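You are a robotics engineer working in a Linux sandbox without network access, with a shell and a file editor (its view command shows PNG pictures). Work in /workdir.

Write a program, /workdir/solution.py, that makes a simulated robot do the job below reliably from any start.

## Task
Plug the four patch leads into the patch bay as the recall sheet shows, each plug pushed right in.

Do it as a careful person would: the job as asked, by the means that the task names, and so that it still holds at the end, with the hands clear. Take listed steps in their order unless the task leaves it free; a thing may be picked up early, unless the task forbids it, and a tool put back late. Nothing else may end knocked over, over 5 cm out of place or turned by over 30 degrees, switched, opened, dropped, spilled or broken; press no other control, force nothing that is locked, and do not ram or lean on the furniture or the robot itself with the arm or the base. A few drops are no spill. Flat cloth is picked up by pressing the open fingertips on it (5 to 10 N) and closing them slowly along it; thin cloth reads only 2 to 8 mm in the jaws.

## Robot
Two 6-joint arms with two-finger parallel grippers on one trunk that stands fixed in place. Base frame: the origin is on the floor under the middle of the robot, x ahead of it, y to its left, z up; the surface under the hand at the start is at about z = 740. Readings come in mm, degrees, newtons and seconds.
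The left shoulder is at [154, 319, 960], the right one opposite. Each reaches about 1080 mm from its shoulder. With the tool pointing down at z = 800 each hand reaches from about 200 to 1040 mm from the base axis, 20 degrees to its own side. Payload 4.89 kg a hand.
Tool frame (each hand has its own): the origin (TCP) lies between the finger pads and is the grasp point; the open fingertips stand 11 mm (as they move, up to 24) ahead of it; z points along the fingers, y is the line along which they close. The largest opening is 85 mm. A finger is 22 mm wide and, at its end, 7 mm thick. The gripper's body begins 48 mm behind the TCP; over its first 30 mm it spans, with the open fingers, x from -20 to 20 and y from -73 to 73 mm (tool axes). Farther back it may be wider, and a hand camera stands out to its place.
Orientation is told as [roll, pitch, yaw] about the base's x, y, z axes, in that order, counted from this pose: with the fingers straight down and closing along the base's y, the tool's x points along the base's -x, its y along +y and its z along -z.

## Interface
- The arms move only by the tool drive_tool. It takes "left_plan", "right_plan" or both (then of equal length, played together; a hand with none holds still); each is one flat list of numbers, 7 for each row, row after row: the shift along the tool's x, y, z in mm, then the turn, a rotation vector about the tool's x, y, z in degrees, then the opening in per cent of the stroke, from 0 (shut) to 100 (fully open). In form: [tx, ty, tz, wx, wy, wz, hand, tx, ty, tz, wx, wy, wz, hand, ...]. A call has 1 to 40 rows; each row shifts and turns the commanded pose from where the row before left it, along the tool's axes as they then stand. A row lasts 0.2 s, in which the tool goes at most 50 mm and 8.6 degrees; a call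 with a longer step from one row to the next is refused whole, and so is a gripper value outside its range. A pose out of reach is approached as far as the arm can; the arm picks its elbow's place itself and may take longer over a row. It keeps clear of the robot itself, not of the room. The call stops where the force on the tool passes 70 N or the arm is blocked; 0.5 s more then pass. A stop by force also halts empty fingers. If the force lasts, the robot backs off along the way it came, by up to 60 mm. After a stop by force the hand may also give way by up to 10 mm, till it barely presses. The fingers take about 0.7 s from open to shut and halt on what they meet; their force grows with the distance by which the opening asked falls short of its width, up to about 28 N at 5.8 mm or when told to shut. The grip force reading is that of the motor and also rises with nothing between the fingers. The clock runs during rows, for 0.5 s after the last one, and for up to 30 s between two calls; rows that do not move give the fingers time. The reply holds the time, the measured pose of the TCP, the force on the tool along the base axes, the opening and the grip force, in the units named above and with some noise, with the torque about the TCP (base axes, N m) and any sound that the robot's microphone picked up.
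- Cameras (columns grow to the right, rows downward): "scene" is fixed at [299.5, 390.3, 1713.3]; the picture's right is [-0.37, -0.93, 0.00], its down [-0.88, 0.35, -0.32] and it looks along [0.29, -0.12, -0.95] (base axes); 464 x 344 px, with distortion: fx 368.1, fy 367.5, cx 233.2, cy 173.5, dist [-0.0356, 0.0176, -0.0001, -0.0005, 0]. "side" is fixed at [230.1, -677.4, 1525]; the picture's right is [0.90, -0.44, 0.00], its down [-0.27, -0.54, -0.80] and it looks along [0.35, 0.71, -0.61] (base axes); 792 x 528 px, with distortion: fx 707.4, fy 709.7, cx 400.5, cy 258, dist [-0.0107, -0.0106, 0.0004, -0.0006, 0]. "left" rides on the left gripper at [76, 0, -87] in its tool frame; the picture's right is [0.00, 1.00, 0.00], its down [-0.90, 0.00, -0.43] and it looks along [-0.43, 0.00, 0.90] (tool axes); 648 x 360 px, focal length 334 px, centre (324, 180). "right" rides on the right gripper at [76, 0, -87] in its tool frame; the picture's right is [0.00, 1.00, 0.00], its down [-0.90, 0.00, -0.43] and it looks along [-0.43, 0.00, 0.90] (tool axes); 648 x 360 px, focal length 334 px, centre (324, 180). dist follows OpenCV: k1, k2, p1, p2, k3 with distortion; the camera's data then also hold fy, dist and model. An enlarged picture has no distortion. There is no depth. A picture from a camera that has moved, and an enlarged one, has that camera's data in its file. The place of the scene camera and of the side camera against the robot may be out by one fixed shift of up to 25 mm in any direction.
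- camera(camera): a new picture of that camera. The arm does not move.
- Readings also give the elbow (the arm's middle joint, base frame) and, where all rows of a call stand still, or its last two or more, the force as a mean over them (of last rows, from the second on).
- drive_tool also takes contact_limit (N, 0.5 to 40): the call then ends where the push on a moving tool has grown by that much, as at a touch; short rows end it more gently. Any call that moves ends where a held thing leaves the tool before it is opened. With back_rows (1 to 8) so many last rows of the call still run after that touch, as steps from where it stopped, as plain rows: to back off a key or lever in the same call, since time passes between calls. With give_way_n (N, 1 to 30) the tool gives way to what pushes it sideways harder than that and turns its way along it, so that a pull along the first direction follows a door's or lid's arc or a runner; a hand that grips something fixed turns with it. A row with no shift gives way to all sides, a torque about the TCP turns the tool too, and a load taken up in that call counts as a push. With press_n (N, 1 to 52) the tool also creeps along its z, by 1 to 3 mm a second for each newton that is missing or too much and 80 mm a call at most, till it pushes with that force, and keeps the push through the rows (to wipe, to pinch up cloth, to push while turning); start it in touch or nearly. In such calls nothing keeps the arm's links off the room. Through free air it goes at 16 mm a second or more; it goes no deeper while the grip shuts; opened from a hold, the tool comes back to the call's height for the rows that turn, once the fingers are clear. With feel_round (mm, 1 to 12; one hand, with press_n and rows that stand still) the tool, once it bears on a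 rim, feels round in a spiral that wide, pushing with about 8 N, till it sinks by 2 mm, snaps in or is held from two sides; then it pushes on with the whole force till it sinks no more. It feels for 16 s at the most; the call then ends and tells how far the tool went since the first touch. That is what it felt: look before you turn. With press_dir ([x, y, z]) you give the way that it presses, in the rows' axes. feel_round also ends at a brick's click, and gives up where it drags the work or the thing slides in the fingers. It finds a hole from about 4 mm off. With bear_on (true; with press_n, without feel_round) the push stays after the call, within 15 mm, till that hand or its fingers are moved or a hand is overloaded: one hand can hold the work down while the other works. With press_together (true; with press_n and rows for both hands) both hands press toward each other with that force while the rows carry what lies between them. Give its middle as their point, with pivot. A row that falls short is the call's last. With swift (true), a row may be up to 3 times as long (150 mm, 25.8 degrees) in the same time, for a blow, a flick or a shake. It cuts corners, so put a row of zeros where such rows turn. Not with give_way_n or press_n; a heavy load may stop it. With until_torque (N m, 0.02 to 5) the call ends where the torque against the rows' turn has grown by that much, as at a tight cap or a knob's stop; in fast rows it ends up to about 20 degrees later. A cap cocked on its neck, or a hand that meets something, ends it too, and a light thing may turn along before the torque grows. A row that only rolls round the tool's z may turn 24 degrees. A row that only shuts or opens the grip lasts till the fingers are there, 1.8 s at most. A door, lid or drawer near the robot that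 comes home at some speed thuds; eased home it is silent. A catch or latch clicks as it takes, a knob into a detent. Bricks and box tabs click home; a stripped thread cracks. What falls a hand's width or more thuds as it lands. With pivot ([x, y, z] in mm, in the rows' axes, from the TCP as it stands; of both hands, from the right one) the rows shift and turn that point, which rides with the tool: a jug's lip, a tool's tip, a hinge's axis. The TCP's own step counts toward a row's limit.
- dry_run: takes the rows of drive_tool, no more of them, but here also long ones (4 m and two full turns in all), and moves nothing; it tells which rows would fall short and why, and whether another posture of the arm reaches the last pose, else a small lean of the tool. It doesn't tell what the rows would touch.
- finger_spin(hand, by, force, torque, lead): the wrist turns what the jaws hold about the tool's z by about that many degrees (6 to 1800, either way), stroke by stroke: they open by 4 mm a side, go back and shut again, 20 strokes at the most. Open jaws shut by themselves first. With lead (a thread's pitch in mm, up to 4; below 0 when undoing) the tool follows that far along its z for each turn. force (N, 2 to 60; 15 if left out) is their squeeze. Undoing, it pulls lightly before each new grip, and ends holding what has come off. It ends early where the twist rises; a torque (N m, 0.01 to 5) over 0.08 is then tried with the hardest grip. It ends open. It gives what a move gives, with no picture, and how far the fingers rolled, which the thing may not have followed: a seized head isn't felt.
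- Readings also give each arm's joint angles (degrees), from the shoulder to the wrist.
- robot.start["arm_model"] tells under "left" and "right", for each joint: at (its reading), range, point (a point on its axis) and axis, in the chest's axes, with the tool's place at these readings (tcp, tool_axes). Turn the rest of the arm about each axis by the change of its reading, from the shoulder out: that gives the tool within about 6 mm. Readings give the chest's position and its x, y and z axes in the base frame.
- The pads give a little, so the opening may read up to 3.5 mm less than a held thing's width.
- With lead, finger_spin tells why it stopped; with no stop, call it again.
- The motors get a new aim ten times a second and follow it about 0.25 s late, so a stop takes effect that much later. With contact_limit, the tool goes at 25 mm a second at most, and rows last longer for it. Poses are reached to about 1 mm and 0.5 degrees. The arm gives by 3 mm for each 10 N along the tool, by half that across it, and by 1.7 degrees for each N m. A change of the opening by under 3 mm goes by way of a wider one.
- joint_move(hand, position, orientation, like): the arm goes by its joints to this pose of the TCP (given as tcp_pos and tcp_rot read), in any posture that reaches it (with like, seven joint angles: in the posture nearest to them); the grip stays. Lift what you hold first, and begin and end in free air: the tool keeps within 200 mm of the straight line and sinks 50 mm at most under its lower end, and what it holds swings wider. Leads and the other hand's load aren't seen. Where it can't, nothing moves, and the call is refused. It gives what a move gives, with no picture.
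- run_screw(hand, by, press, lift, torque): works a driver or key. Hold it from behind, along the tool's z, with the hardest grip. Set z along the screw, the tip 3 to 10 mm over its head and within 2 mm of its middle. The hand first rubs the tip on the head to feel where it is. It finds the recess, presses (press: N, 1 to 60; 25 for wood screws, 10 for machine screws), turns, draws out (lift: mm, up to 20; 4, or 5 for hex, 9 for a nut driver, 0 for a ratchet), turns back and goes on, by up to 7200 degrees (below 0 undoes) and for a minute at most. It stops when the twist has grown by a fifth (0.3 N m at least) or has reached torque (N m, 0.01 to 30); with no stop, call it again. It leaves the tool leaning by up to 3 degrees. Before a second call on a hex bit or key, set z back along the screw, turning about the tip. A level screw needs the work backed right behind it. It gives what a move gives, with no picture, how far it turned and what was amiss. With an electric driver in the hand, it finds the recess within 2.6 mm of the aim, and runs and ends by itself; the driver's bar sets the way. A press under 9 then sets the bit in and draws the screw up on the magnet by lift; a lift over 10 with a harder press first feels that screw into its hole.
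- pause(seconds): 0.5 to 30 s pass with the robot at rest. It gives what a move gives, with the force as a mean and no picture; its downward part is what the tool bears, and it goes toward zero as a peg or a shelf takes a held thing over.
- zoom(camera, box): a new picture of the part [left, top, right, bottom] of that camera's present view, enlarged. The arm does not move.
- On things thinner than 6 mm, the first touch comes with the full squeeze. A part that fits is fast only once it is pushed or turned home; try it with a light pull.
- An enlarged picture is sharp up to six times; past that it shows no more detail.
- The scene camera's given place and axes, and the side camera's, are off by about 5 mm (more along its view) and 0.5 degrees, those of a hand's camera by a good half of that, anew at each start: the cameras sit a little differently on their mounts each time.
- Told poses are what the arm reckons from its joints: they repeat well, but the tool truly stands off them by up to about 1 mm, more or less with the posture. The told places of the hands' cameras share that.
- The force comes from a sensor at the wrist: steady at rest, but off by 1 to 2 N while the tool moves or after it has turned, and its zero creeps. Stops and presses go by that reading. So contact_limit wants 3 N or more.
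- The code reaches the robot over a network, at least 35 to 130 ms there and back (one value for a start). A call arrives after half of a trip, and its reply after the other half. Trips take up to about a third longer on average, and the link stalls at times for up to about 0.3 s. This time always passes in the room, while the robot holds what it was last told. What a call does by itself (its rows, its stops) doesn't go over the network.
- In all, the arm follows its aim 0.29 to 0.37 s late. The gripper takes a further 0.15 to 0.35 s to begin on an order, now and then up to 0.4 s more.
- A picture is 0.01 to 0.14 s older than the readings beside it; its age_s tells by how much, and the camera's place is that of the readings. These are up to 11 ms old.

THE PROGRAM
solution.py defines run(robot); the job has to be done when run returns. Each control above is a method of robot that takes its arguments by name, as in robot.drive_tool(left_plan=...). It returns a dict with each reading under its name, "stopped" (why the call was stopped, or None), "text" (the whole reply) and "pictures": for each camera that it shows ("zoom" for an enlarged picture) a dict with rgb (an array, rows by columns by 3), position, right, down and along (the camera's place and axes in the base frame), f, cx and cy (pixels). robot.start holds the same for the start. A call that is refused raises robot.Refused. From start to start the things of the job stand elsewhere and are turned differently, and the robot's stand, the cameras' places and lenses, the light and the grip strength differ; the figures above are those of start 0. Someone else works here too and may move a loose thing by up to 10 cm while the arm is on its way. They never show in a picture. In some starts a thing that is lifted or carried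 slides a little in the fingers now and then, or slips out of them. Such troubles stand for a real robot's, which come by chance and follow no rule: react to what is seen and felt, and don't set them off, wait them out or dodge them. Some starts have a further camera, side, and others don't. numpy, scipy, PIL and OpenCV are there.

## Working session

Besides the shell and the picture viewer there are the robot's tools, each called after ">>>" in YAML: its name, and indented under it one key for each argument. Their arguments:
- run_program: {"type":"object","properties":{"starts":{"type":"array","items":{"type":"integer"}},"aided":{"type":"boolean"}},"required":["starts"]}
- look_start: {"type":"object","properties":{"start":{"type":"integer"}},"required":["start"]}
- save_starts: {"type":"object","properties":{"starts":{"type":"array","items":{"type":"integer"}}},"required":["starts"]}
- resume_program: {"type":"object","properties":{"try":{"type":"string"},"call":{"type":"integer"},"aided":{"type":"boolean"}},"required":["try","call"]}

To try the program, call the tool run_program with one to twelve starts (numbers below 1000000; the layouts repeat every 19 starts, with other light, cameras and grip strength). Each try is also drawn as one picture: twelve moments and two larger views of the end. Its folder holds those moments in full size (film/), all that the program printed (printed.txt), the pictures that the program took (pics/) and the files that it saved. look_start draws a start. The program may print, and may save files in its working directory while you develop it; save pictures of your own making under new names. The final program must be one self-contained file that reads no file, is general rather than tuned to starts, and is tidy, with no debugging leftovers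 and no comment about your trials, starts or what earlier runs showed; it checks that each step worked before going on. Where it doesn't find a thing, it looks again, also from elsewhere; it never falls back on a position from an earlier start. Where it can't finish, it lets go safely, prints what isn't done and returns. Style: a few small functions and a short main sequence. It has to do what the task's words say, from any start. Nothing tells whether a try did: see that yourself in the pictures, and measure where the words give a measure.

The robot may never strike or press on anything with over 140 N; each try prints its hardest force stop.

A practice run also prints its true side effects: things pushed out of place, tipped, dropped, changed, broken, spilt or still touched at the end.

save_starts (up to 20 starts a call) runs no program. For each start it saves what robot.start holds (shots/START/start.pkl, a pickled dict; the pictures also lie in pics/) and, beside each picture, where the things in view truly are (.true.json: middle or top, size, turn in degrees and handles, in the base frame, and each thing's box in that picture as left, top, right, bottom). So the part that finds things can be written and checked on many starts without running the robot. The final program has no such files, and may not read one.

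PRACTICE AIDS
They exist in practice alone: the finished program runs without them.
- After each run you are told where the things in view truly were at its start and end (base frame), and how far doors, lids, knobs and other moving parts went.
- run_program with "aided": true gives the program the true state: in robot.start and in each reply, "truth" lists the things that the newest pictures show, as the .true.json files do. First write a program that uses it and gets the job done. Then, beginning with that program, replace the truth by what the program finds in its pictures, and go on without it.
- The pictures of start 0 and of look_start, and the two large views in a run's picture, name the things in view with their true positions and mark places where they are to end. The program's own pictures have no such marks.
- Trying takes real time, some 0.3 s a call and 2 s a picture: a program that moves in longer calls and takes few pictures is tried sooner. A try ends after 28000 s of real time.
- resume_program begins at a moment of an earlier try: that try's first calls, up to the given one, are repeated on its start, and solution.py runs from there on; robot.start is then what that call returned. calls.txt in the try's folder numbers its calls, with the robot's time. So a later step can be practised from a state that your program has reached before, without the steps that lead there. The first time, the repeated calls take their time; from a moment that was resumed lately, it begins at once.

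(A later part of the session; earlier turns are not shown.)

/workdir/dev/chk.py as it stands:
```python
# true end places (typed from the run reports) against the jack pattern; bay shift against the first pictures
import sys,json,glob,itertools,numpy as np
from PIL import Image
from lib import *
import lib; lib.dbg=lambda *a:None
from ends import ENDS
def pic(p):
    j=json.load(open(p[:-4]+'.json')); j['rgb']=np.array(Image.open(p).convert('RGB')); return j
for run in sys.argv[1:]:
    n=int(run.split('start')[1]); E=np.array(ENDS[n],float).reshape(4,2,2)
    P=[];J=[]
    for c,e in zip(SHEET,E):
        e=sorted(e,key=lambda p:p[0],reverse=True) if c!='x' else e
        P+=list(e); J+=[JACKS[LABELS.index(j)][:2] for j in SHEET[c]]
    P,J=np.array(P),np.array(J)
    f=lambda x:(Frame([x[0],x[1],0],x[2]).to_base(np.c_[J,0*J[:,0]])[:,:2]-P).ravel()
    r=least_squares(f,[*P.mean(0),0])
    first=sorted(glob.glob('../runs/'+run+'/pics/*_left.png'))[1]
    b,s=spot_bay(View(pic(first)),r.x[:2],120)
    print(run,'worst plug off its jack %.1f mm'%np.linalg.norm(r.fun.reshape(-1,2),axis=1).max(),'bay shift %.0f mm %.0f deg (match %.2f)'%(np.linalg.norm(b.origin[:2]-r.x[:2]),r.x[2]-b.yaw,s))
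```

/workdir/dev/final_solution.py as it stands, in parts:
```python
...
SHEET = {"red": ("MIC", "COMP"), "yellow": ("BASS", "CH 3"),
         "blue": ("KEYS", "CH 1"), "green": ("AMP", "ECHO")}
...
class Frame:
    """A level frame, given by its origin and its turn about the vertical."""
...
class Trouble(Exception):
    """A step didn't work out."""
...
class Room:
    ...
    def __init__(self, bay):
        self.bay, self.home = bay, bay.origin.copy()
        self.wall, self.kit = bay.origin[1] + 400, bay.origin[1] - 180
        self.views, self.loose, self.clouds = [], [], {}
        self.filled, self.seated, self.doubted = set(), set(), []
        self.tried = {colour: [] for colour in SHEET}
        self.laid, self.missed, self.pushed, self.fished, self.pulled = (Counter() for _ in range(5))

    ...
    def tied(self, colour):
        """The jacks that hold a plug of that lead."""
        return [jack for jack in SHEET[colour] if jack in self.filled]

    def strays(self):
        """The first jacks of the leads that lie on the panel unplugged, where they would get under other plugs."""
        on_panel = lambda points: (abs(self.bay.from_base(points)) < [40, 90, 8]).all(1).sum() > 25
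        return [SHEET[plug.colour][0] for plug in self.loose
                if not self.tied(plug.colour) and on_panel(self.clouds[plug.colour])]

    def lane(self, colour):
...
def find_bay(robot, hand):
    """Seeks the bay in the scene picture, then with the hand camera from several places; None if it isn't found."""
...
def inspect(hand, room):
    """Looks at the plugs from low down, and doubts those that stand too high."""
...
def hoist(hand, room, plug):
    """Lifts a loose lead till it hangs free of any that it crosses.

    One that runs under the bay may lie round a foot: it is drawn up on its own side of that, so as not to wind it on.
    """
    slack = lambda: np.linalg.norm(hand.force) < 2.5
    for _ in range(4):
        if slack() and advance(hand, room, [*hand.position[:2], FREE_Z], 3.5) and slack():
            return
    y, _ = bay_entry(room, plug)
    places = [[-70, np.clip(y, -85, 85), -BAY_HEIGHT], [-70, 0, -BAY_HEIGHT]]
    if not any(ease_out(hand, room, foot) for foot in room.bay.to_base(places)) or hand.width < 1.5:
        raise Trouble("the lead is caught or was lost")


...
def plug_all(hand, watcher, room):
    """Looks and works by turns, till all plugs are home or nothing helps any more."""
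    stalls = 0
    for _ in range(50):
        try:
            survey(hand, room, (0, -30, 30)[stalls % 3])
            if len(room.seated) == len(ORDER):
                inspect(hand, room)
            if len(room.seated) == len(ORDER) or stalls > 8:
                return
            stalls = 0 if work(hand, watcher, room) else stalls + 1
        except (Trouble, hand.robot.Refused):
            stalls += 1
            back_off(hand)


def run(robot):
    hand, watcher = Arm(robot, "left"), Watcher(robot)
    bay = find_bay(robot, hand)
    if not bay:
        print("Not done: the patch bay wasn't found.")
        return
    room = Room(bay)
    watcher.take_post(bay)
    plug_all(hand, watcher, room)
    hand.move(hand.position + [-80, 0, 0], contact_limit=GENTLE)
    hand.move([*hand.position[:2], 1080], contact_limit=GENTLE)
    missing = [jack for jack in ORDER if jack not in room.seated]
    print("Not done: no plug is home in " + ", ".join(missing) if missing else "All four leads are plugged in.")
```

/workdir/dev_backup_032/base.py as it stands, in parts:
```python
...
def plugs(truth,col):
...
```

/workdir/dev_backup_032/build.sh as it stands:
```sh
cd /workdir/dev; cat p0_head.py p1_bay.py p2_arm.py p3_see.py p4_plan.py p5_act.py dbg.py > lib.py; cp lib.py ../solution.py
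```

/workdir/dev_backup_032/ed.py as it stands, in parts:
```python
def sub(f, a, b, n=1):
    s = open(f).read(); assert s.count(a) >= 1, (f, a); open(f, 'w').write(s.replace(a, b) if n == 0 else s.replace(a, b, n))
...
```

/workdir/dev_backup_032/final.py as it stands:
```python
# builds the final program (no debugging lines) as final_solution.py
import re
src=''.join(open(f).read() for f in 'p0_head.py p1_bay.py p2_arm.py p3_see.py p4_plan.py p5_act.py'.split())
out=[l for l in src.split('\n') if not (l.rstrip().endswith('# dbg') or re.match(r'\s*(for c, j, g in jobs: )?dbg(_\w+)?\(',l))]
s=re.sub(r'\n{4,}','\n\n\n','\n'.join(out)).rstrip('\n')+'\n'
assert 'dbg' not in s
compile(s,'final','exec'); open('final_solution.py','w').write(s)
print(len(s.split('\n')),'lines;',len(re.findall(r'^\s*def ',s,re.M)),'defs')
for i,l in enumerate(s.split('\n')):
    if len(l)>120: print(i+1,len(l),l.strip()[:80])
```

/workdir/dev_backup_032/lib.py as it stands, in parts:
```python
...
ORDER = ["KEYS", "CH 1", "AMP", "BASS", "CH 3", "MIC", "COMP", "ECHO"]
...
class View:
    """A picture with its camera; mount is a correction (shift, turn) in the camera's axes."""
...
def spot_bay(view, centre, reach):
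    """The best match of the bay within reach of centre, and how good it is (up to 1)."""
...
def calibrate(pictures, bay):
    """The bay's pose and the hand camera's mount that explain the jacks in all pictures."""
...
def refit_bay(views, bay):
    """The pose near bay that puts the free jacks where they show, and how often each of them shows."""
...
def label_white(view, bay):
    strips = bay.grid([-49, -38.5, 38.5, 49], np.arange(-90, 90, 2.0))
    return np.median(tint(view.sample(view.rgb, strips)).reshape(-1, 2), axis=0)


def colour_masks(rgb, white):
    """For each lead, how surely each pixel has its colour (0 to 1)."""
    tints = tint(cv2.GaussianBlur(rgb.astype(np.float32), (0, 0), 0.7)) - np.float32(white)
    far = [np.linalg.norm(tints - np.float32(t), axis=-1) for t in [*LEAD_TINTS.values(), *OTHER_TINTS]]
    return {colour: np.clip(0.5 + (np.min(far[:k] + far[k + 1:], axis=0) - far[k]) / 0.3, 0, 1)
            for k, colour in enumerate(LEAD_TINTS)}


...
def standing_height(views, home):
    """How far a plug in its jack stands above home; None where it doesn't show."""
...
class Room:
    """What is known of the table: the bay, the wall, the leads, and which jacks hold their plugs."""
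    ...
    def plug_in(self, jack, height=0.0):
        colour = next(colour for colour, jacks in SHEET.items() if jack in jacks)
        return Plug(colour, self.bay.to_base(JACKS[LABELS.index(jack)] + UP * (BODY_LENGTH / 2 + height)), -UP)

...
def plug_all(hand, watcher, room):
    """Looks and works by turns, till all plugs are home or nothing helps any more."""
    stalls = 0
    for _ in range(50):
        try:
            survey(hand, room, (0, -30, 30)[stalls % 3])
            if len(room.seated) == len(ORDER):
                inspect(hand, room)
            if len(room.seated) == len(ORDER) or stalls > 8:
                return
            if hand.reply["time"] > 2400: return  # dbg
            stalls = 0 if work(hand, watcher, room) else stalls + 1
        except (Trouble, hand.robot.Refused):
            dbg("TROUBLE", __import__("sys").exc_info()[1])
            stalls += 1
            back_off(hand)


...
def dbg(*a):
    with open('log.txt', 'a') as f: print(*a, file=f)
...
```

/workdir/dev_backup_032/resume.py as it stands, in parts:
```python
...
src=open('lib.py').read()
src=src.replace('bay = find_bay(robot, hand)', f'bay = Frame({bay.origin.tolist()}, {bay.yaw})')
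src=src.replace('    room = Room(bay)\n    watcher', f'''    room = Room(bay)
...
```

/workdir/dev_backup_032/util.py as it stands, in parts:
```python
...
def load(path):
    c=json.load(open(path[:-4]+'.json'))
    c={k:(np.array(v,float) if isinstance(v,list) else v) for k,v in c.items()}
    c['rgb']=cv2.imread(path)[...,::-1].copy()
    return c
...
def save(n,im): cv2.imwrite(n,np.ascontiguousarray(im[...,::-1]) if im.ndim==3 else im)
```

View /workdir/runs/033_start216/film.png

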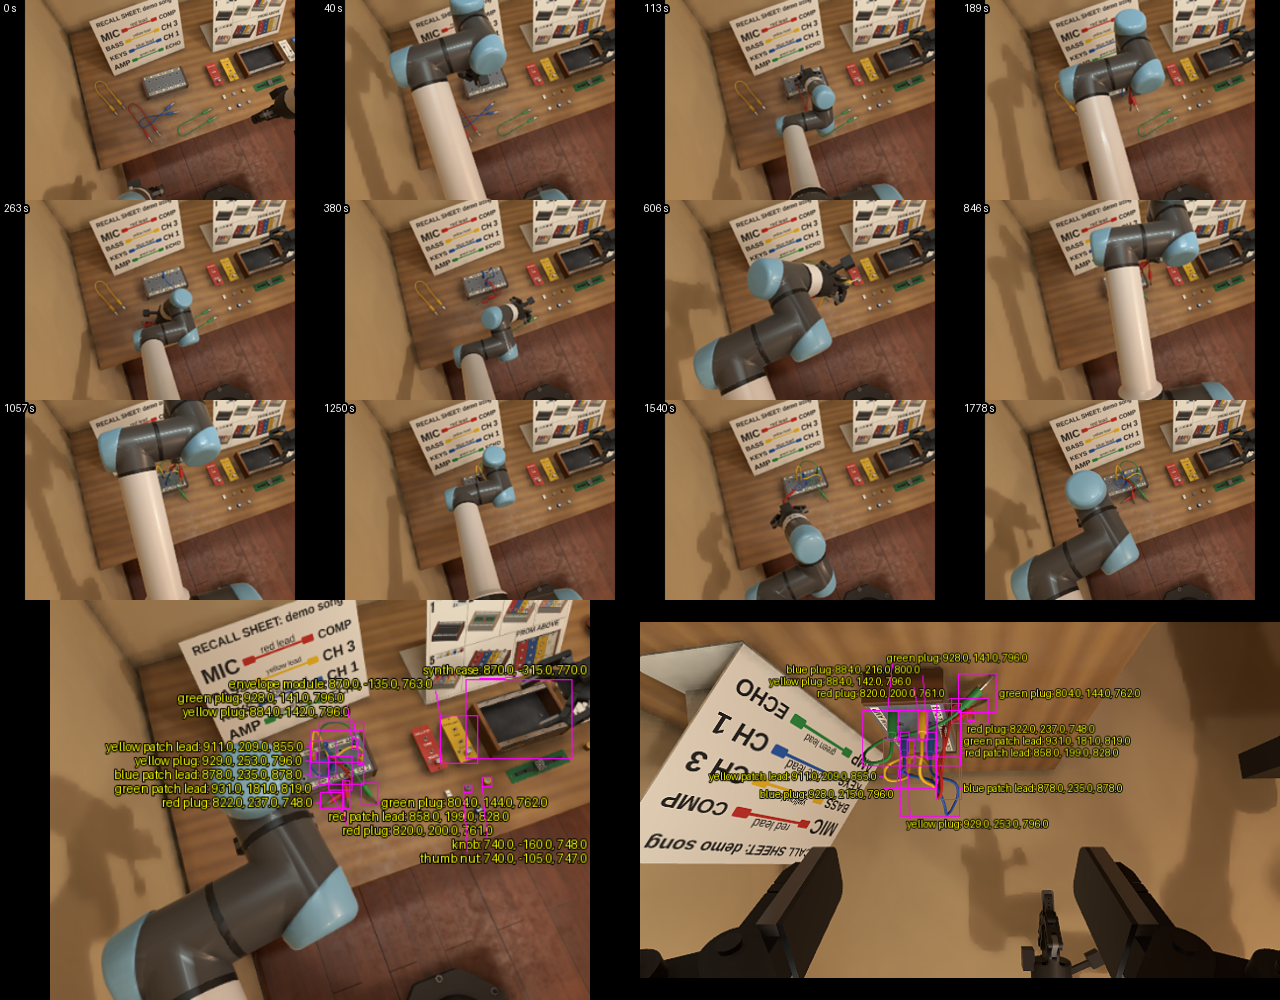

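```bash
cd /workdir/dev; python - <<'E'
s=open('chk.py').read()
s=s.replace("        e=sorted(e,key=lambda p:p[0],reverse=True) if c!='x' else e\n","        e=sorted(e,key=lambda p:p[0]) [::-1] if c!='green' else sorted(e,key=lambda p:p[1])\n")
open('chk.py','w').write(s)
E
python chk.py 033_start215
python - <<'E'
from PIL import Image, ImageDraw
import glob,json,numpy as np
r='/workdir/runs/033_start216'
T={int(l.split()[0]):l.split()[1] for l in open(r+'/calls.txt')}
F=sorted(glob.glob(r+'/pics/*_left.png'))
print([f.split('/')[-1][:3] for f in F])
sel=[]
for f in F:
    j=json.load(open(f[:-4]+'.json'))
    print(f.split('/')[-1][:3],T.get(int(f.split('/')[-1][:3])),np.round(j['position']),end=' | ')
E
```

```text
033_start215 worst plug off its jack 0.7 mm bay shift 4 mm -2 deg (match 0.79)
['000', '005', '008', '010', '013', '021', '023', '026', '028', '033', '052', '059', '064', '066', '068', '070', '141', '143', '145', '147', '151', '164', '170', '174', '176', '179', '181', '185', '201', '206', '210', '213', '215', '217', '220', '240', '242', '244', '246', '250', '265', '271', '275', '277', '279', '281', '285', '296', '302', '306', '308', '310', '312', '324', '326', '328', '330', '334', '405', '407', '409', '411', '415', '518', '520', '522', '524', '527', '529', '531', '533', '536', '606', '608', '610', '612', '615', '685', '687', '689', '691', '694', '760', '762', '764', '766', '769', '791', '793', '795', '797', '800', '840', '842', '844', '846']
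000 None [ 388.  451. 1107.] | 005 14.0 [ 732.  227. 1038.] | 008 17.1 [858. 298. 972.] | 010 20.4 [738. 229. 908.] | 013 27.2 [860. 158. 972.] | 021 41.9 [ 466.  276. 1134.] | 023 54.2 [ 635.   92. 1219.] | 026 64.3 [ 738.  286. 1194.] | 028 67.6 [ 637.  386. 1240.] | 033 92.2 [758. 260. 950.] | 052 141.8 [795. 217. 869.] | 059 177.6 [707. 216. 878.] | 064 196.3 [ 468.  276. 1136.] | 066 199.4 [ 634.   91. 1220.] | 068 202.4 [ 739.  286. 1194.] | 070 205.2 [ 637.  386. 1239.] | 141 348.2 [ 467.  277. 1135.] | 143 352.6 [ 634.   90. 1218.] | 145 354.9 [ 739.  287. 1193.] | 147 357.2 [ 637.  385. 1240.] | 151 373.7 [753. 306. 950.] | 164 423.8 [753. 217. 868.] | 170 442.8 [670. 218. 898.] | 174 454.0 [ 467.  276. 1136.] | 176 455.6 [ 635.   92. 1218.] | 179 460.2 [ 739.  286. 1195.] | 181 462.3 [ 637.  387. 1240.] | 185 481.1 [697.  94. 950.] | 201 552.3 [794. 142. 869.] | 206 557.0 [711. 144. 890.] | 210 579.4 [ 468.  277. 1136.] | 213 584.5 [ 636.   92. 1218.] | 215 588.3 [ 739.  286. 1194.] | 217 605.5 [ 638.  385. 1240.] | 220 613.5 [775. 455. 874.] | 240 664.3 [ 467.  276. 1135.] | 242 681.4 [ 634.   90. 1218.] | 244 685.0 [ 738.  287. 1193.] | 246 687.9 [ 638.  386. 1241.] | 250 698.6 [704. 188. 950.] | 265 729.0 [813. 320. 867.] | 271 755.9 [742. 364. 891.] | 275 764.5 [ 513.  277. 1137.] | 277 771.8 [ 681.   92. 1218.] | 279 778.6 [ 744.  286. 1179.] | 281 781.1 [ 682.  387. 1240.] | 285 785.3 [735. 299. 951.] | 296 831.2 [754. 144. 867.] | 302 843.0 [672. 142. 897.] | 306 848.2 [ 512.  277. 1136.] | 308 850.1 [ 680.   92. 1219.] | 310 851.9 [ 742.  286. 1179.] | 312 853.8 [ 683.  386. 1240.] | 324 865.1 [ 507.  428. 1134.] | 326 866.9 [ 566.  185. 1218.] | 328 868.8 [ 748.  293. 1197.] | 330 870.7 [ 656.  455. 1240.] | 334 874.4 [749. 266. 935.] | 405 1016.5 [ 555.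  124. 1137.] | 407 1018.3 [ 674.   44. 1176.] | 409 1020.2 [ 768.  280. 1188.] | 411 1022.0 [ 701.  316. 1240.] | 415 1025.8 [762. 354. 894.] | 518 1200.7 [ 513.  277. 1136.] | 520 1202.6 [ 680.   92. 1219.] | 522 1204.5 [ 745.  286. 1179.] | 524 1206.3 [ 681.  386. 1240.] | 527 1209.1 [ 508.  428. 1136.] | 529 1211.0 [ 567.  187. 1220.] | 531 1212.8 [ 748.  293. 1197.] | 533 1214.7 [ 656.  456. 1240.] | 536 1222.5 [768. 172. 977.] | 606 1361.0 [ 509.  124. 1137.] | 608 1362.8 [ 661.   44. 1188.] | 610 1364.7 [ 757.  280. 1200.] | 612 1368.0 [ 655.  317. 1239.] | 615 1375.3 [719. 304. 856.] | 685 1505.8 [ 513.  277. 1136.] | 687 1507.6 [ 680.   92. 1218.] | 689 1514.3 [ 744.  286. 1180.] | 691 1526.2 [ 682.  386. 1239.] | 694 1530.4 [652. 222. 859.] | 760 1702.6 [ 508.  429. 1135.] | 762 1705.9 [ 566.  186. 1219.] | 764 1713.1 [ 749.  293. 1197.] | 766 1716.2 [ 656.  456. 1240.] | 769 1720.8 [592. 372. 837.] | 791 None [ 553.  124. 1136.] | 793 None [ 675.   43. 1177.] | 795 None [ 770.  280. 1188.] | 797 None [ 701.  316. 1240.] | 800 None [800. 289. 950.] | 840 None [ 513.  276. 1136.] | 842 None [ 680.   91. 1218.] | 844 None [ 744.  287. 1179.] | 846 None [ 683.  386. 1241.] | 
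```

```bash
cd /workdir/dev; python - <<'E'
from PIL import Image, ImageDraw
r='/workdir/runs/033_start216/pics/'
N=['023','033','059','066','143','176','213','277','308','520','687','842']
M=Image.new('RGB',(3*600,4*400))
for k,n in enumerate(N):
    im=Image.open(r+n+'_left.png').convert('RGB')
    im=im.resize((600,333)) if n in('033','059') else im.crop((190,90,490,290)).resize((600,400),Image.LANCZOS)
    ImageDraw.Draw(im).text((4,4),n,fill='white'); M.paste(im,(k%3*600,k//3*400))
M.save('m.png')
E
sed -n 1,140p ../runs/033_start216/calls.txt | awk '{printf "%s:%s:%s ",$1,$2,substr($4,1,1)}'
```

```text
1:3.8:d 2:7.8:d 3:11.0:d 4:11.2:c 5:14.0:d 6:14.1:c 7:17.0:d 8:17.1:c 9:20.3:d 10:20.4:c 11:26.9:d 12:27.1:c 13:27.2:z 14:31.6:d 15:34.5:d 16:34.6:c 17:37.2:d 18:37.3:c 19:39.6:d 20:39.7:c 21:41.9:d 22:42.0:c 23:54.2:d 24:60.6:d 25:60.7:c 26:64.3:d 27:65.9:d 28:67.6:d 29:70.0:d 30:72.3:d 31:87.1:d 32:89.7:d 33:92.2:d 34:94.7:d 35:103.7:d 36:103.8:z 37:113.3:d 38:113.4:c 39:115.0:d 40:120.9:d 41:122.4:d 42:127.7:d 43:127.8:c 44:130.8:d 45:133.5:d 46:135.0:d 47:135.1:c 48:137.3:d 49:137.4:c 50:139.7:d 51:139.7:c 52:141.8:d 53:141.9:c 54:162.6:d 55:168.8:d 56:172.2:d 57:173.5:d 58:175.2:d 59:177.6:d 60:179.9:d 61:189.3:d 62:193.2:d 63:194.8:d 64:196.3:d 65:197.8:d 66:199.4:d 67:200.9:d 68:202.4:d 69:203.8:d 70:205.2:d 71:206.5:d 72:207.9:d 73:209.2:d 74:210.5:d 75:211.8:d 76:213.4:d 77:214.9:d 78:215.8:d 79:216.7:d 80:217.7:d 81:218.6:d 82:219.6:d 83:220.5:d 84:221.4:d 85:222.4:d 86:223.3:d 87:224.2:d 88:225.2:d 89:226.1:d 90:227.0:d 91:227.9:d 92:228.9:d 93:229.8:d 94:230.9:d 95:231.8:d 96:232.7:d 97:233.6:d 98:234.6:d 99:235.5:d 100:236.4:d 101:237.4:d 102:238.3:d 103:241.1:d 104:244.0:d 105:246.8:d 106:249.6:d 107:262.9:d 108:264.7:d 109:266.2:d 110:270.0:d 111:274.6:d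 112:279.1:d 113:280.8:d 114:280.9:c 115:283.2:d 116:283.3:c 117:285.5:d 118:285.6:c 119:287.6:d 120:287.7:c 121:301.1:d 122:307.5:d 123:307.6:c 124:311.2:d 125:312.7:d 126:314.2:d 127:316.6:d 128:318.9:d 129:320.9:d 130:322.7:d 131:324.4:d 132:325.9:d 133:326.0:z 134:331.4:d 135:331.5:c 136:332.9:d 137:338.5:d 138:340.0:d 139:345.3:d 140:345.4:c 
```

View /workdir/dev/m.png

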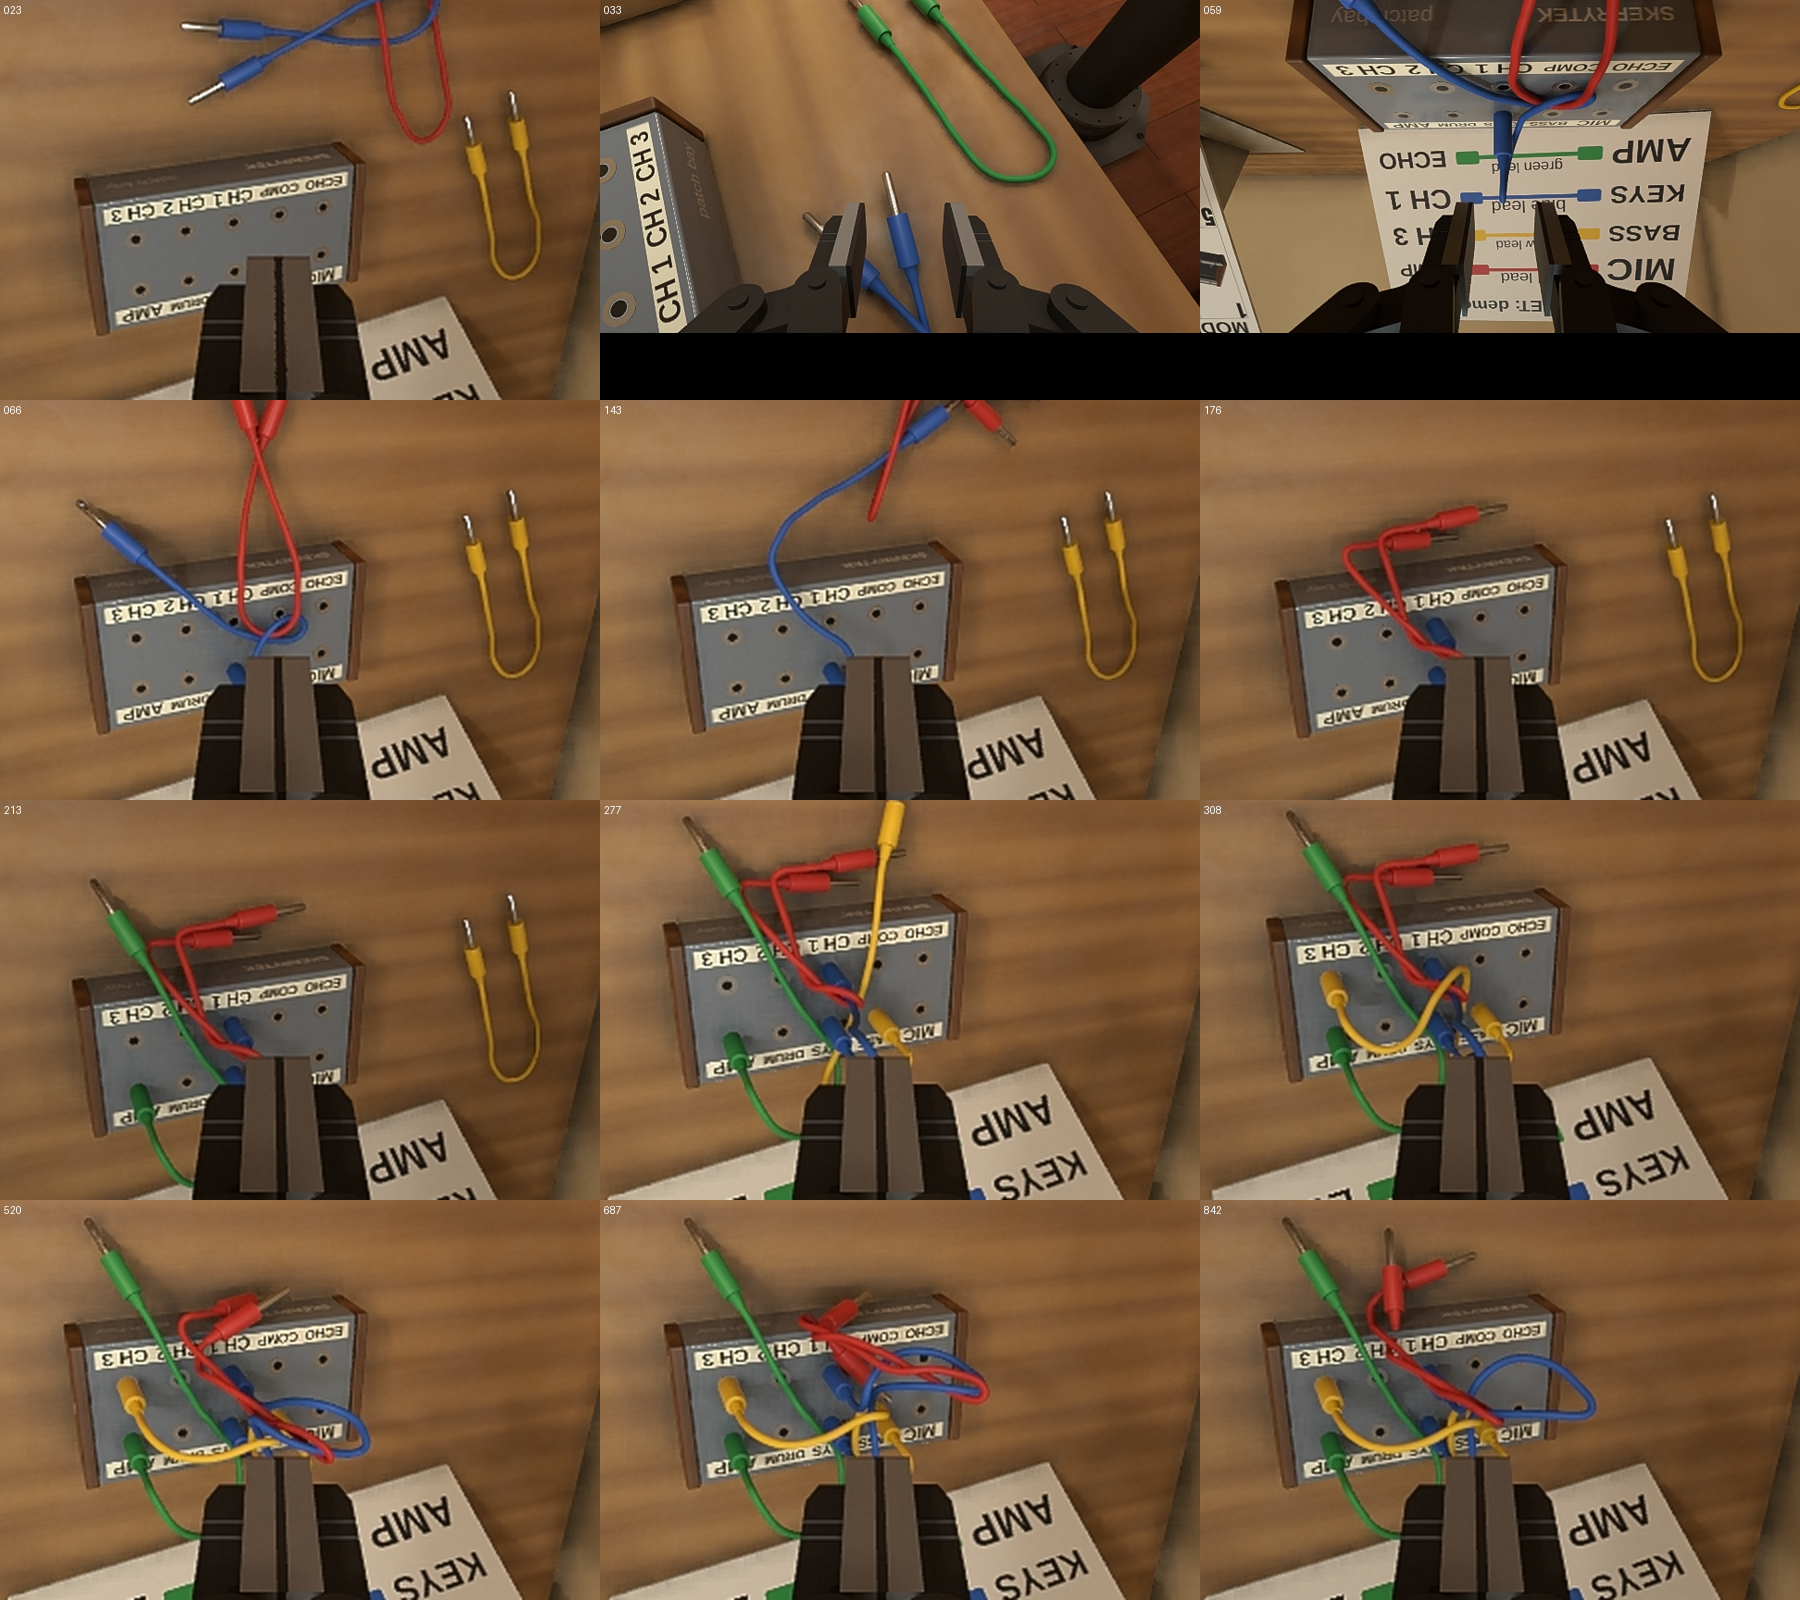

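```bash
cd /workdir/dev; cat rd.py; cat > t42.py <<'E'
import glob,pickle,collections,numpy as np,os
C=collections.Counter(); odd=[]
for f in sorted(glob.glob('../runs/02[0-9]_*/data.pkl')):
    seq=collections.defaultdict(list)
    with open(f,'rb') as h:
        while True:
            try: r=pickle.load(h)
            except Exception: break
            for t in r['truth']:
                if t['name'].endswith(' plug') and (t['tilt']<3 or t['tilt']>177) and 790<t['centre'][2]<803:
                    key=(t['name'][0],round(t['centre'][0]/12),round(t['centre'][1]/12))
                    seq[key].append((r['n'],t['centre'][2]))
    for k,v in seq.items():
        zs=[z for _,z in v]; C.update(zs)
        if any(796.4<z<798.5 for z in zs): odd.append((f.split('/')[2],k,[(z,len(list(g))) for z,g in __import__('itertools').groupby(zs)]))
print(sorted(C.items()))
for o in odd[:30]: print(o)
E
python t42.py | cut -c1-900; grep -h "^pressed" ../runs/029_*/log.txt | awk '{print $NF}' | sort | uniq -c;  grep -h "^pressed" ../runs/029_start6*/log.txt | head -12
```

```text
import pickle,glob,cv2,sys,numpy as np
def records(d):
    out=[]
    with open(d+'/data.pkl','rb') as f:
        while True:
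            try: out.append(pickle.load(f))
            except EOFError: break
    fs=[f for f in sorted(glob.glob(d+'/pics/*.png'),key=lambda f:int(f.split('/')[-1].split('_')[0])) if not f.split('/')[-1].startswith('000_') and f.endswith(('_left.png','_right.png','_zoom.png'))]
    fs=fs[-len(out):]
    for r,f in zip(out,fs): r['file']=f
    return out
def pic(r):
    p=dict(r['pic']); p['rgb']=cv2.imread(r['file'])[...,::-1].copy(); return p
def montage(ims,cols,sc,name='/workdir/dev/m.png'):
    ims=[cv2.resize(i,None,fx=sc,fy=sc,interpolation=cv2.INTER_AREA) for i in ims]
    while len(ims)%cols: ims.append(ims[0]*0)
    cv2.imwrite(name,np.vstack([np.hstack(ims[i:i+cols]) for i in range(0,len(ims),cols)]))
if __name__=='__main__':
    R=records(sys.argv[1]); ims=[]
    for n in sys.argv[4:]:
        im=cv2.imread(R[int(n)-1]['file']); cv2.putText(im,n,(5,25),0,0.8,(0,255,255),2); ims.append(im)
    montage(ims,int(sys.argv[2]),float(sys.argv[3]))
[(796.0, 19649), (797.0, 612), (798.0, 24), (799.0, 23), (800.0, 108), (801.0, 285), (802.0, 11)]
('022_start5', ('b', 64, 14), [(797.0, 44)])
('022_start5', ('b', 60, 14), [(797.0, 36)])
('022_start5', ('y', 64, 17), [(797.0, 15)])
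('022_start5', ('y', 59, 7), [(797.0, 5)])
('022_start5', ('y', 61, 17), [(797.0, 5)])
('022_start5', ('b', 58, 13), [(797.0, 5)])
('022_start5', ('b', 62, 14), [(797.0, 5)])
('022_start5', ('y', 59, 6), [(797.0, 5)])
('022_start5', ('y', 59, 16), [(797.0, 5)])
('022_start5', ('b', 57, 12), [(797.0, 5)])
('022_start5', ('b', 60, 13), [(797.0, 5)])
('022_start5', ('g', 62, 7), [(796.0, 5), (797.0, 7), (796.0, 72)])
('022_start5', ('y', 59, 5), [(797.0, 7)])
('022_start5', ('y', 57, 15), [(799.0, 2), (798.0, 1), (799.0, 4)])
('022_start5', ('b', 58, 12), [(798.0, 7)])
('023_start5', ('b', 64, 14), [(797.0, 46)])
('023_start5', ('b', 60, 14), [(797.0, 37)])
('023_start5', ('y', 64, 17), [(797.0, 6)])
('023_start5', ('y', 62, 17), [(797.0, 5), (796.0, 57)])
('023_start5', ('b', 59, 13), [(797.0, 5), (799.0, 5), (796.0, 57)])
('023_start5', ('b', 63, 14), [(797.0, 5)])
('023_start5', ('b', 62, 13), [(798.0, 5)])
('023_start5', ('g', 63, 7), [(797.0, 5)])
('024_start24', ('b', 64, 14), [(797.0, 43)])
('024_start24', ('b', 60, 14), [(797.0, 35)])
('024_start24', ('y', 64, 17), [(797.0, 14)])
('024_start24', ('y', 62, 17), [(797.0, 6)])
('024_start24', ('b', 59, 13), [(797.0, 6)])
('024_start24', ('y', 58, 14), [(797.0, 4), (796.0, 93)])
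('024_start24', ('b', 56, 10), [(797.0, 4), (796.0, 93)])
      1 False
     99 True
pressed [-1.4 -0.5 -1. ] True
pressed [-1.5  0.5  0.2] True
pressed [-1.2 -0.2 -1.5] True
pressed [-1.1  1.4 -1.3] True
pressed [-1.5  0.1 -0.1] True
pressed [-1.9  0.3 -1.2] True
pressed [-1.7  0.7  0. ] True
pressed [-1.2  1.1  0.3] True
pressed [-1.7  0.5 -0.3] True
pressed [-1.5  0.4 -0.5] True
pressed [-1.8  0.5 -0.7] True
pressed [-1.6  1.  -0.3] True
```

```bash
cd /workdir/dev; sed -i 's/for o in odd\[:30\]/for o in [o for o in odd if int(o[0].split("start")[1])%19!=5]/' t42.py; python t42.py | cut -c1-400; python - <<'E'
from PIL import Image, ImageDraw
import glob
M=Image.new('RGB',(1600,1200))
for row,r in enumerate(['/workdir/runs/033_start220','/workdir/runs/032_start201']):
    F=sorted(glob.glob(r+'/pics/*_left.png')); Z=sorted(glob.glob(r+'/pics/*_zoom.png'))
    print([f.split('/')[-1][:3] for f in F][-26:],[f.split('/')[-1][:3] for f in Z])
    for k,f in enumerate(F[-2:]):
        im=Image.open(f).convert('RGB').crop((194,50,454,245)).resize((800,600),Image.LANCZOS); ImageDraw.Draw(im).text((4,4),f[14:],fill='white'); M.paste(im,(k*800,row*600))
M.save('m.png')
E
```

```text
[(796.0, 19649), (797.0, 612), (798.0, 24), (799.0, 23), (800.0, 108), (801.0, 285), (802.0, 11)]
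('026_start45', ('y', 77, 21), [(797.0, 36)])
('028_start59', ('b', 64, 10), [(796.0, 25), (798.0, 11), (796.0, 43)])
['207', '209', '211', '215', '228', '234', '238', '240', '242', '244', '248', '258', '264', '268', '270', '272', '274', '277', '288', '293', '298', '300', '302', '304', '306', '308'] ['017', '050', '052', '087', '124', '158', '161', '193', '226', '256', '286']
['207', '209', '211', '215', '228', '234', '238', '240', '242', '244', '248', '258', '264', '268', '270', '272', '274', '278', '288', '297', '301', '303', '305', '307', '309', '311'] ['017', '050', '085', '123', '161', '193', '226', '256', '286']
```

View /workdir/dev/m.png

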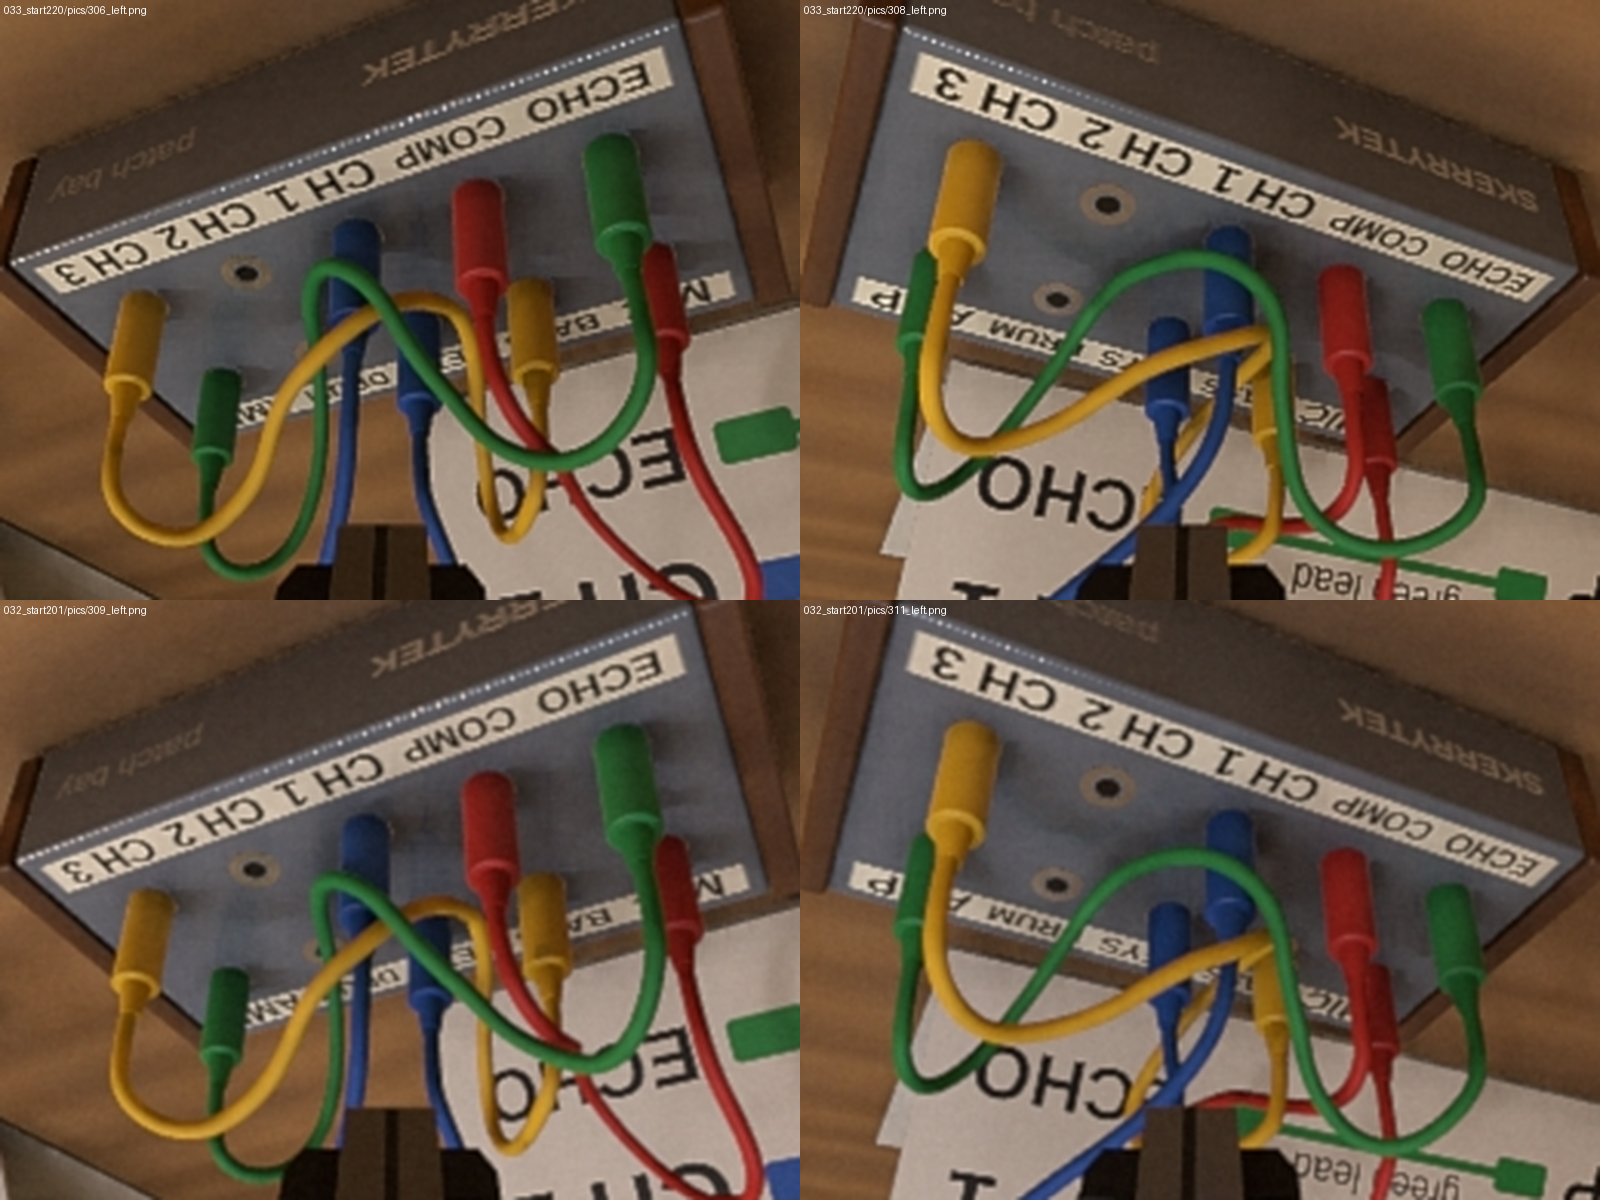

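```bash
cd /workdir/dev; cat > t43.py <<'E'
import sys,json,glob
from PIL import Image
from lib import *
import lib; lib.dbg=lambda *a:None
def pic(p):
    j=json.load(open(p[:-4]+'.json')); j['rgb']=np.array(Image.open(p).convert('RGB')); return j
def setup(run):
    F=sorted(glob.glob('../runs/'+run+'/pics/*_left.png')); P=[pic(f) for f in F[1:5]]
    b,s=spot_bay(View(pic(F[0].replace('left','scene'))),[750,200],350)
    bay,mount=calibrate(P,b); return F,bay,mount,label_white(View(P[0],mount),bay)
if __name__=='__main__':
  for run in sys.argv[1:]:
    F,bay,mount,white=setup(run); V=[]
    for f in F[-2:]:
        v=View(pic(f),mount); v.masks=colour_masks(v.rgb,white); v.clear=np.ones(v.rgb.shape[:2],np.uint8); V.append(v)
    room=Room(refit_bay(V,bay)[0]); print(run,{j:standing_height(V,room.plug_in(j)) for j in ORDER})
E
python t43.py 033_start220 032_start201 | sed 's/np.float64//g'; cd ..; grep -E "^(JOB|pressed)" runs/026_start45/log.txt | sed 's/  */ /g' | cut -c1-110 | grep -A1 yellow; for d in runs/02[3-9]_*; do n=${d##*start}; if [ $((n%19)) = 7 ] && [ -f $d/log.txt ]; then echo == $d; grep -E "^(JOB|CAUGHT|TROUBLE|lay)" $d/log.txt | sed 's/  */ /g' | cut -c1-100 | head -6; fi; done
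```

```text
033_start220 {'KEYS': (-1.0), 'CH 1': (0.0), 'AMP': (0.5), 'BASS': (-1.0), 'CH 3': (1.5), 'MIC': (-0.5), 'COMP': (1.0), 'ECHO': (0.0)}
032_start201 {'KEYS': (-1.0), 'CH 1': (0.5), 'AMP': (0.5), 'BASS': (0.0), 'CH 3': (1.5), 'MIC': (-1.0), 'COMP': (1.0), 'ECHO': (1.0)}
JOB BASS <yellow [870.4 507.9 750.2] [-94. -31. -16.] q0.87> (-30, 0, -8, 6.3) False False 7.7
JOB BASS <yellow [746.2 179.3 747. ] [ 34. -94. -0.] q0.99> (45, 0, 0, 6.3) True False 2.5
pressed [-0.2 -0.3 -4. ] True
--
JOB BASS <yellow [929.1 253. 804.4] [ -0. -0. -100.] q1.00> (45, 0, 45, 11.0) True False 4.2
JOB BASS <yellow [697.1 131. 749.9] [ 67. -73. -15.] q0.99> (45, 0, 0, 8.5) True False 1.0
pressed [-0.4 0.1 2.3] False
--
JOB CH 3 <yellow [844. 275.6 754. ] [ 2. 99. -16.] q0.89> (45, 0, -25, 14.0) False True 9.4
JOB CH 3 <yellow [829.7 190. 768.2] [-56. 59. -58.] q0.86> (55, 0, -25, 8.5) True False 4.5
pressed [ 1.3 -0.4 -1.5] True
== runs/024_start26
JOB KEYS <blue [749. 238.7 747. ] [-16. -99. 0.] q0.99> (45, 0, 0, 6.3) True False 3.4
JOB CH 1 <blue [828.2 159.3 777.1] [-83. -30. -47.] q0.99> (45, 0, 8, 11.0) True False 0.2
JOB push home CH 1 0.0
JOB push home CH 1 0.0
JOB CH 1 <blue [884.2 215. 809.5] [ -0. -0. -100.] q1.00> (45, 0, 0, 8.5) False False 0.1
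lay down at <blue [790.9 175.8 768. ] [-80. 1. -60.] q1.00>
== runs/026_start45
JOB KEYS <blue [749.5 239.8 747. ] [-16. -99. 0.] q0.97> (45, 0, 0, 6.3) True False 2.8
TROUBLE caught
JOB MIC <red [768.1 272.9 751.6] [-69. 70. -20.] q0.97> (45, 0, 0, 14.0) False True 7.0
CAUGHT [ 2.3 -1.7 -0.4]
TROUBLE the lead is caught or was lost
JOB MIC <red [810.7 284.4 764.8] [-83. 26. -50.] q0.98> (45, 0, 8, 11.0) True False 0.2
== runs/028_start64
JOB KEYS <blue [749.3 239.1 747. ] [-16. -99. 0.] q0.95> (45, 0, 0, 6.3) True False 2.7
JOB MIC <red [819.9 244.3 768.8] [-80. 4. -59.] q0.98> (22, 0, 0, 7.0) False True 10.1
lay down at <red [721.3 165.2 747. ] [ 0. -100. 0.] q1.00>
JOB CH 1 <blue [885.9 132. 798.1] [-54. -83. -14.] q0.99> (35, 0, 8, 6.3) True False 4.5
JOB AMP <green [698.7 72. 747. ] [ 20. -98. 0.] q1.00> (45, 0, 0, 6.3) True False 0.8
JOB BASS <yellow [870.8 508.1 747. ] [-94. -34. -0.] q0.86> (-30, 0, -8, 4.0) False False 7.1
== runs/029_start102
JOB KEYS <blue [748.9 238.8 747. ] [-16. -99. 0.] q0.99> (45, 0, 0, 6.3) True False 3.1
JOB CH 1 <blue [813. 298.6 767.5] [-83. 2. -56.] q0.99> (45, 0, 0, 11.0) True False -0.7
JOB AMP <green [698.6 71.7 747. ] [ 15. -99. 0.] q1.00> (45, 0, 0, 6.3) True False 0.8
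JOB BASS <yellow [871.3 508.4 747. ] [-94. -34. -0.] q0.91> (-30, 0, -8, 4.0) False False 7.1
lay down at <yellow [701.3 165.5 747. ] [ 0. -100. 0.] q1.00>
JOB BASS <yellow [716.6 184.4 747. ] [ 26. -97. 0.] q0.99> (45, 0, 0, 6.3) True False 1.1
== runs/029_start83
JOB KEYS <blue [749.3 239.6 747. ] [-17. -99. 0.] q0.94> (45, 0, 0, 6.3) True False 2.9
JOB CH 1 <blue [835.2 335. 756.7] [-16. 94. -31.] q0.96> (45, 30, -45, 8.5) True False 2.9
JOB AMP <green [698.7 72.2 747. ] [ 15. -99. 0.] q1.00> (45, 0, 0, 6.3) True False 0.8
JOB BASS <yellow [871.7 508.2 747. ] [-94. -34. -0.] q0.88> (-30, 0, -8, 4.0) False False 7.3
lay down at <yellow [701. 165.3 747. ] [ 0. -100. 0.] q1.00>
JOB BASS <yellow [718.8 185.5 747. ] [ 26. -97. 0.] q0.98> (45, 0, 0, 6.3) True False 1.1
```

```bash
cd /workdir/dev; cp final_solution.py final_032.py; cat > e46.py <<'E'
from ed import *
sub('p4_plan.py','self.filled, self.seated, self.doubted = set(), set(), []','self.filled, self.seated, self.snagged, self.doubted = set(), set(), set(), []')
sub('p4_plan.py','''        """The first jacks of the leads that lie on the panel unplugged, where they would get under other plugs."""
''','''        """The first jacks of the loose leads that are snagged or lie on the panel; more plugs would trap them."""
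''')
sub('p4_plan.py','''        return [SHEET[plug.colour][0] for plug in self.loose
                if not self.tied(plug.colour) and on_panel(self.clouds[plug.colour])]
''','''        return [SHEET[plug.colour][0] for plug in self.loose if not self.tied(plug.colour)
                and (plug.colour in self.snagged or on_panel(self.clouds[plug.colour]))]
''')
sub('p5_act.py','''or hand.width < 1.5:
        raise Trouble("the lead is caught or was lost")''','''or hand.width < 1.5:
        room.snagged.add(plug.colour)
        raise Trouble("the lead is caught or was lost")''')
sub('p5_act.py','''            if len(room.seated) == len(ORDER):
                inspect(hand, room)
            if len(room.seated) == len(ORDER) or stalls > 8:
                return
''','''            if len(room.seated) == len(ORDER) or stalls > 8:
                inspect(hand, room)
                if len(room.seated) == len(ORDER) or stalls > 8:
                    return
''')
E
python e46.py; sh build.sh; python final.py; diff final_032.py final_solution.py
cat > x7.py <<'E'
from t43 import *
F,bay,mount,white=setup('033_start216')
src=open('lib.py').read()
src=src.replace('bay = find_bay(robot, hand)', f'bay = Frame({bay.origin.tolist()}, {bay.yaw})')
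src=src.replace('    room = Room(bay)\n    watcher', f'''    room = Room(bay)
    room.seated = set(["KEYS"]); room.filled = set(["KEYS"]); room.snagged = set(["red"]); room.fished["red"] = 1
    hand.mount, hand.white = np.array({mount.tolist()}), np.array({np.asarray(white).tolist()})
    dbg("calib", np.round([*room.home, {bay.yaw}, *hand.mount], 2))
    watcher''')
src=src.replace('> 2400: return','> 1500: return')
open('../solution.py','w').write(src); print(bay.origin,bay.yaw)
E
python x7.py; sed -n 105,116p ../runs/033_start216/calls.txt
```

```text
1250 lines; 116 defs
615c615
<         self.filled, self.seated, self.doubted = set(), set(), []
---
>         self.filled, self.seated, self.snagged, self.doubted = set(), set(), set(), []
633c633
<         """The first jacks of the leads that lie on the panel unplugged, where they would get under other plugs."""
---
>         """The first jacks of the loose leads that are snagged or lie on the panel; more plugs would trap them."""
635,636c635,636
<         return [SHEET[plug.colour][0] for plug in self.loose
<                 if not self.tied(plug.colour) and on_panel(self.clouds[plug.colour])]
---
>         return [SHEET[plug.colour][0] for plug in self.loose if not self.tied(plug.colour)
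>                 and (plug.colour in self.snagged or on_panel(self.clouds[plug.colour]))]
1085a1086
>         room.snagged.add(plug.colour)
1226,1227d1226
<             if len(room.seated) == len(ORDER):
<                 inspect(hand, room)
1229c1228,1230
<                 return
---
>                 inspect(hand, room)
>                 if len(room.seated) == len(ORDER) or stalls > 8:
>                     return
[906.5 215.9 789.3] -0.2586643862093099
105 246.8 s drive_tool
106 249.6 s drive_tool
107 262.9 s drive_tool
108 264.7 s drive_tool
109 266.2 s drive_tool
110 270.0 s drive_tool
111 274.6 s drive_tool
112 279.1 s drive_tool
113 280.8 s drive_tool
114 280.9 s camera
115 283.2 s drive_tool
116 283.3 s camera
```

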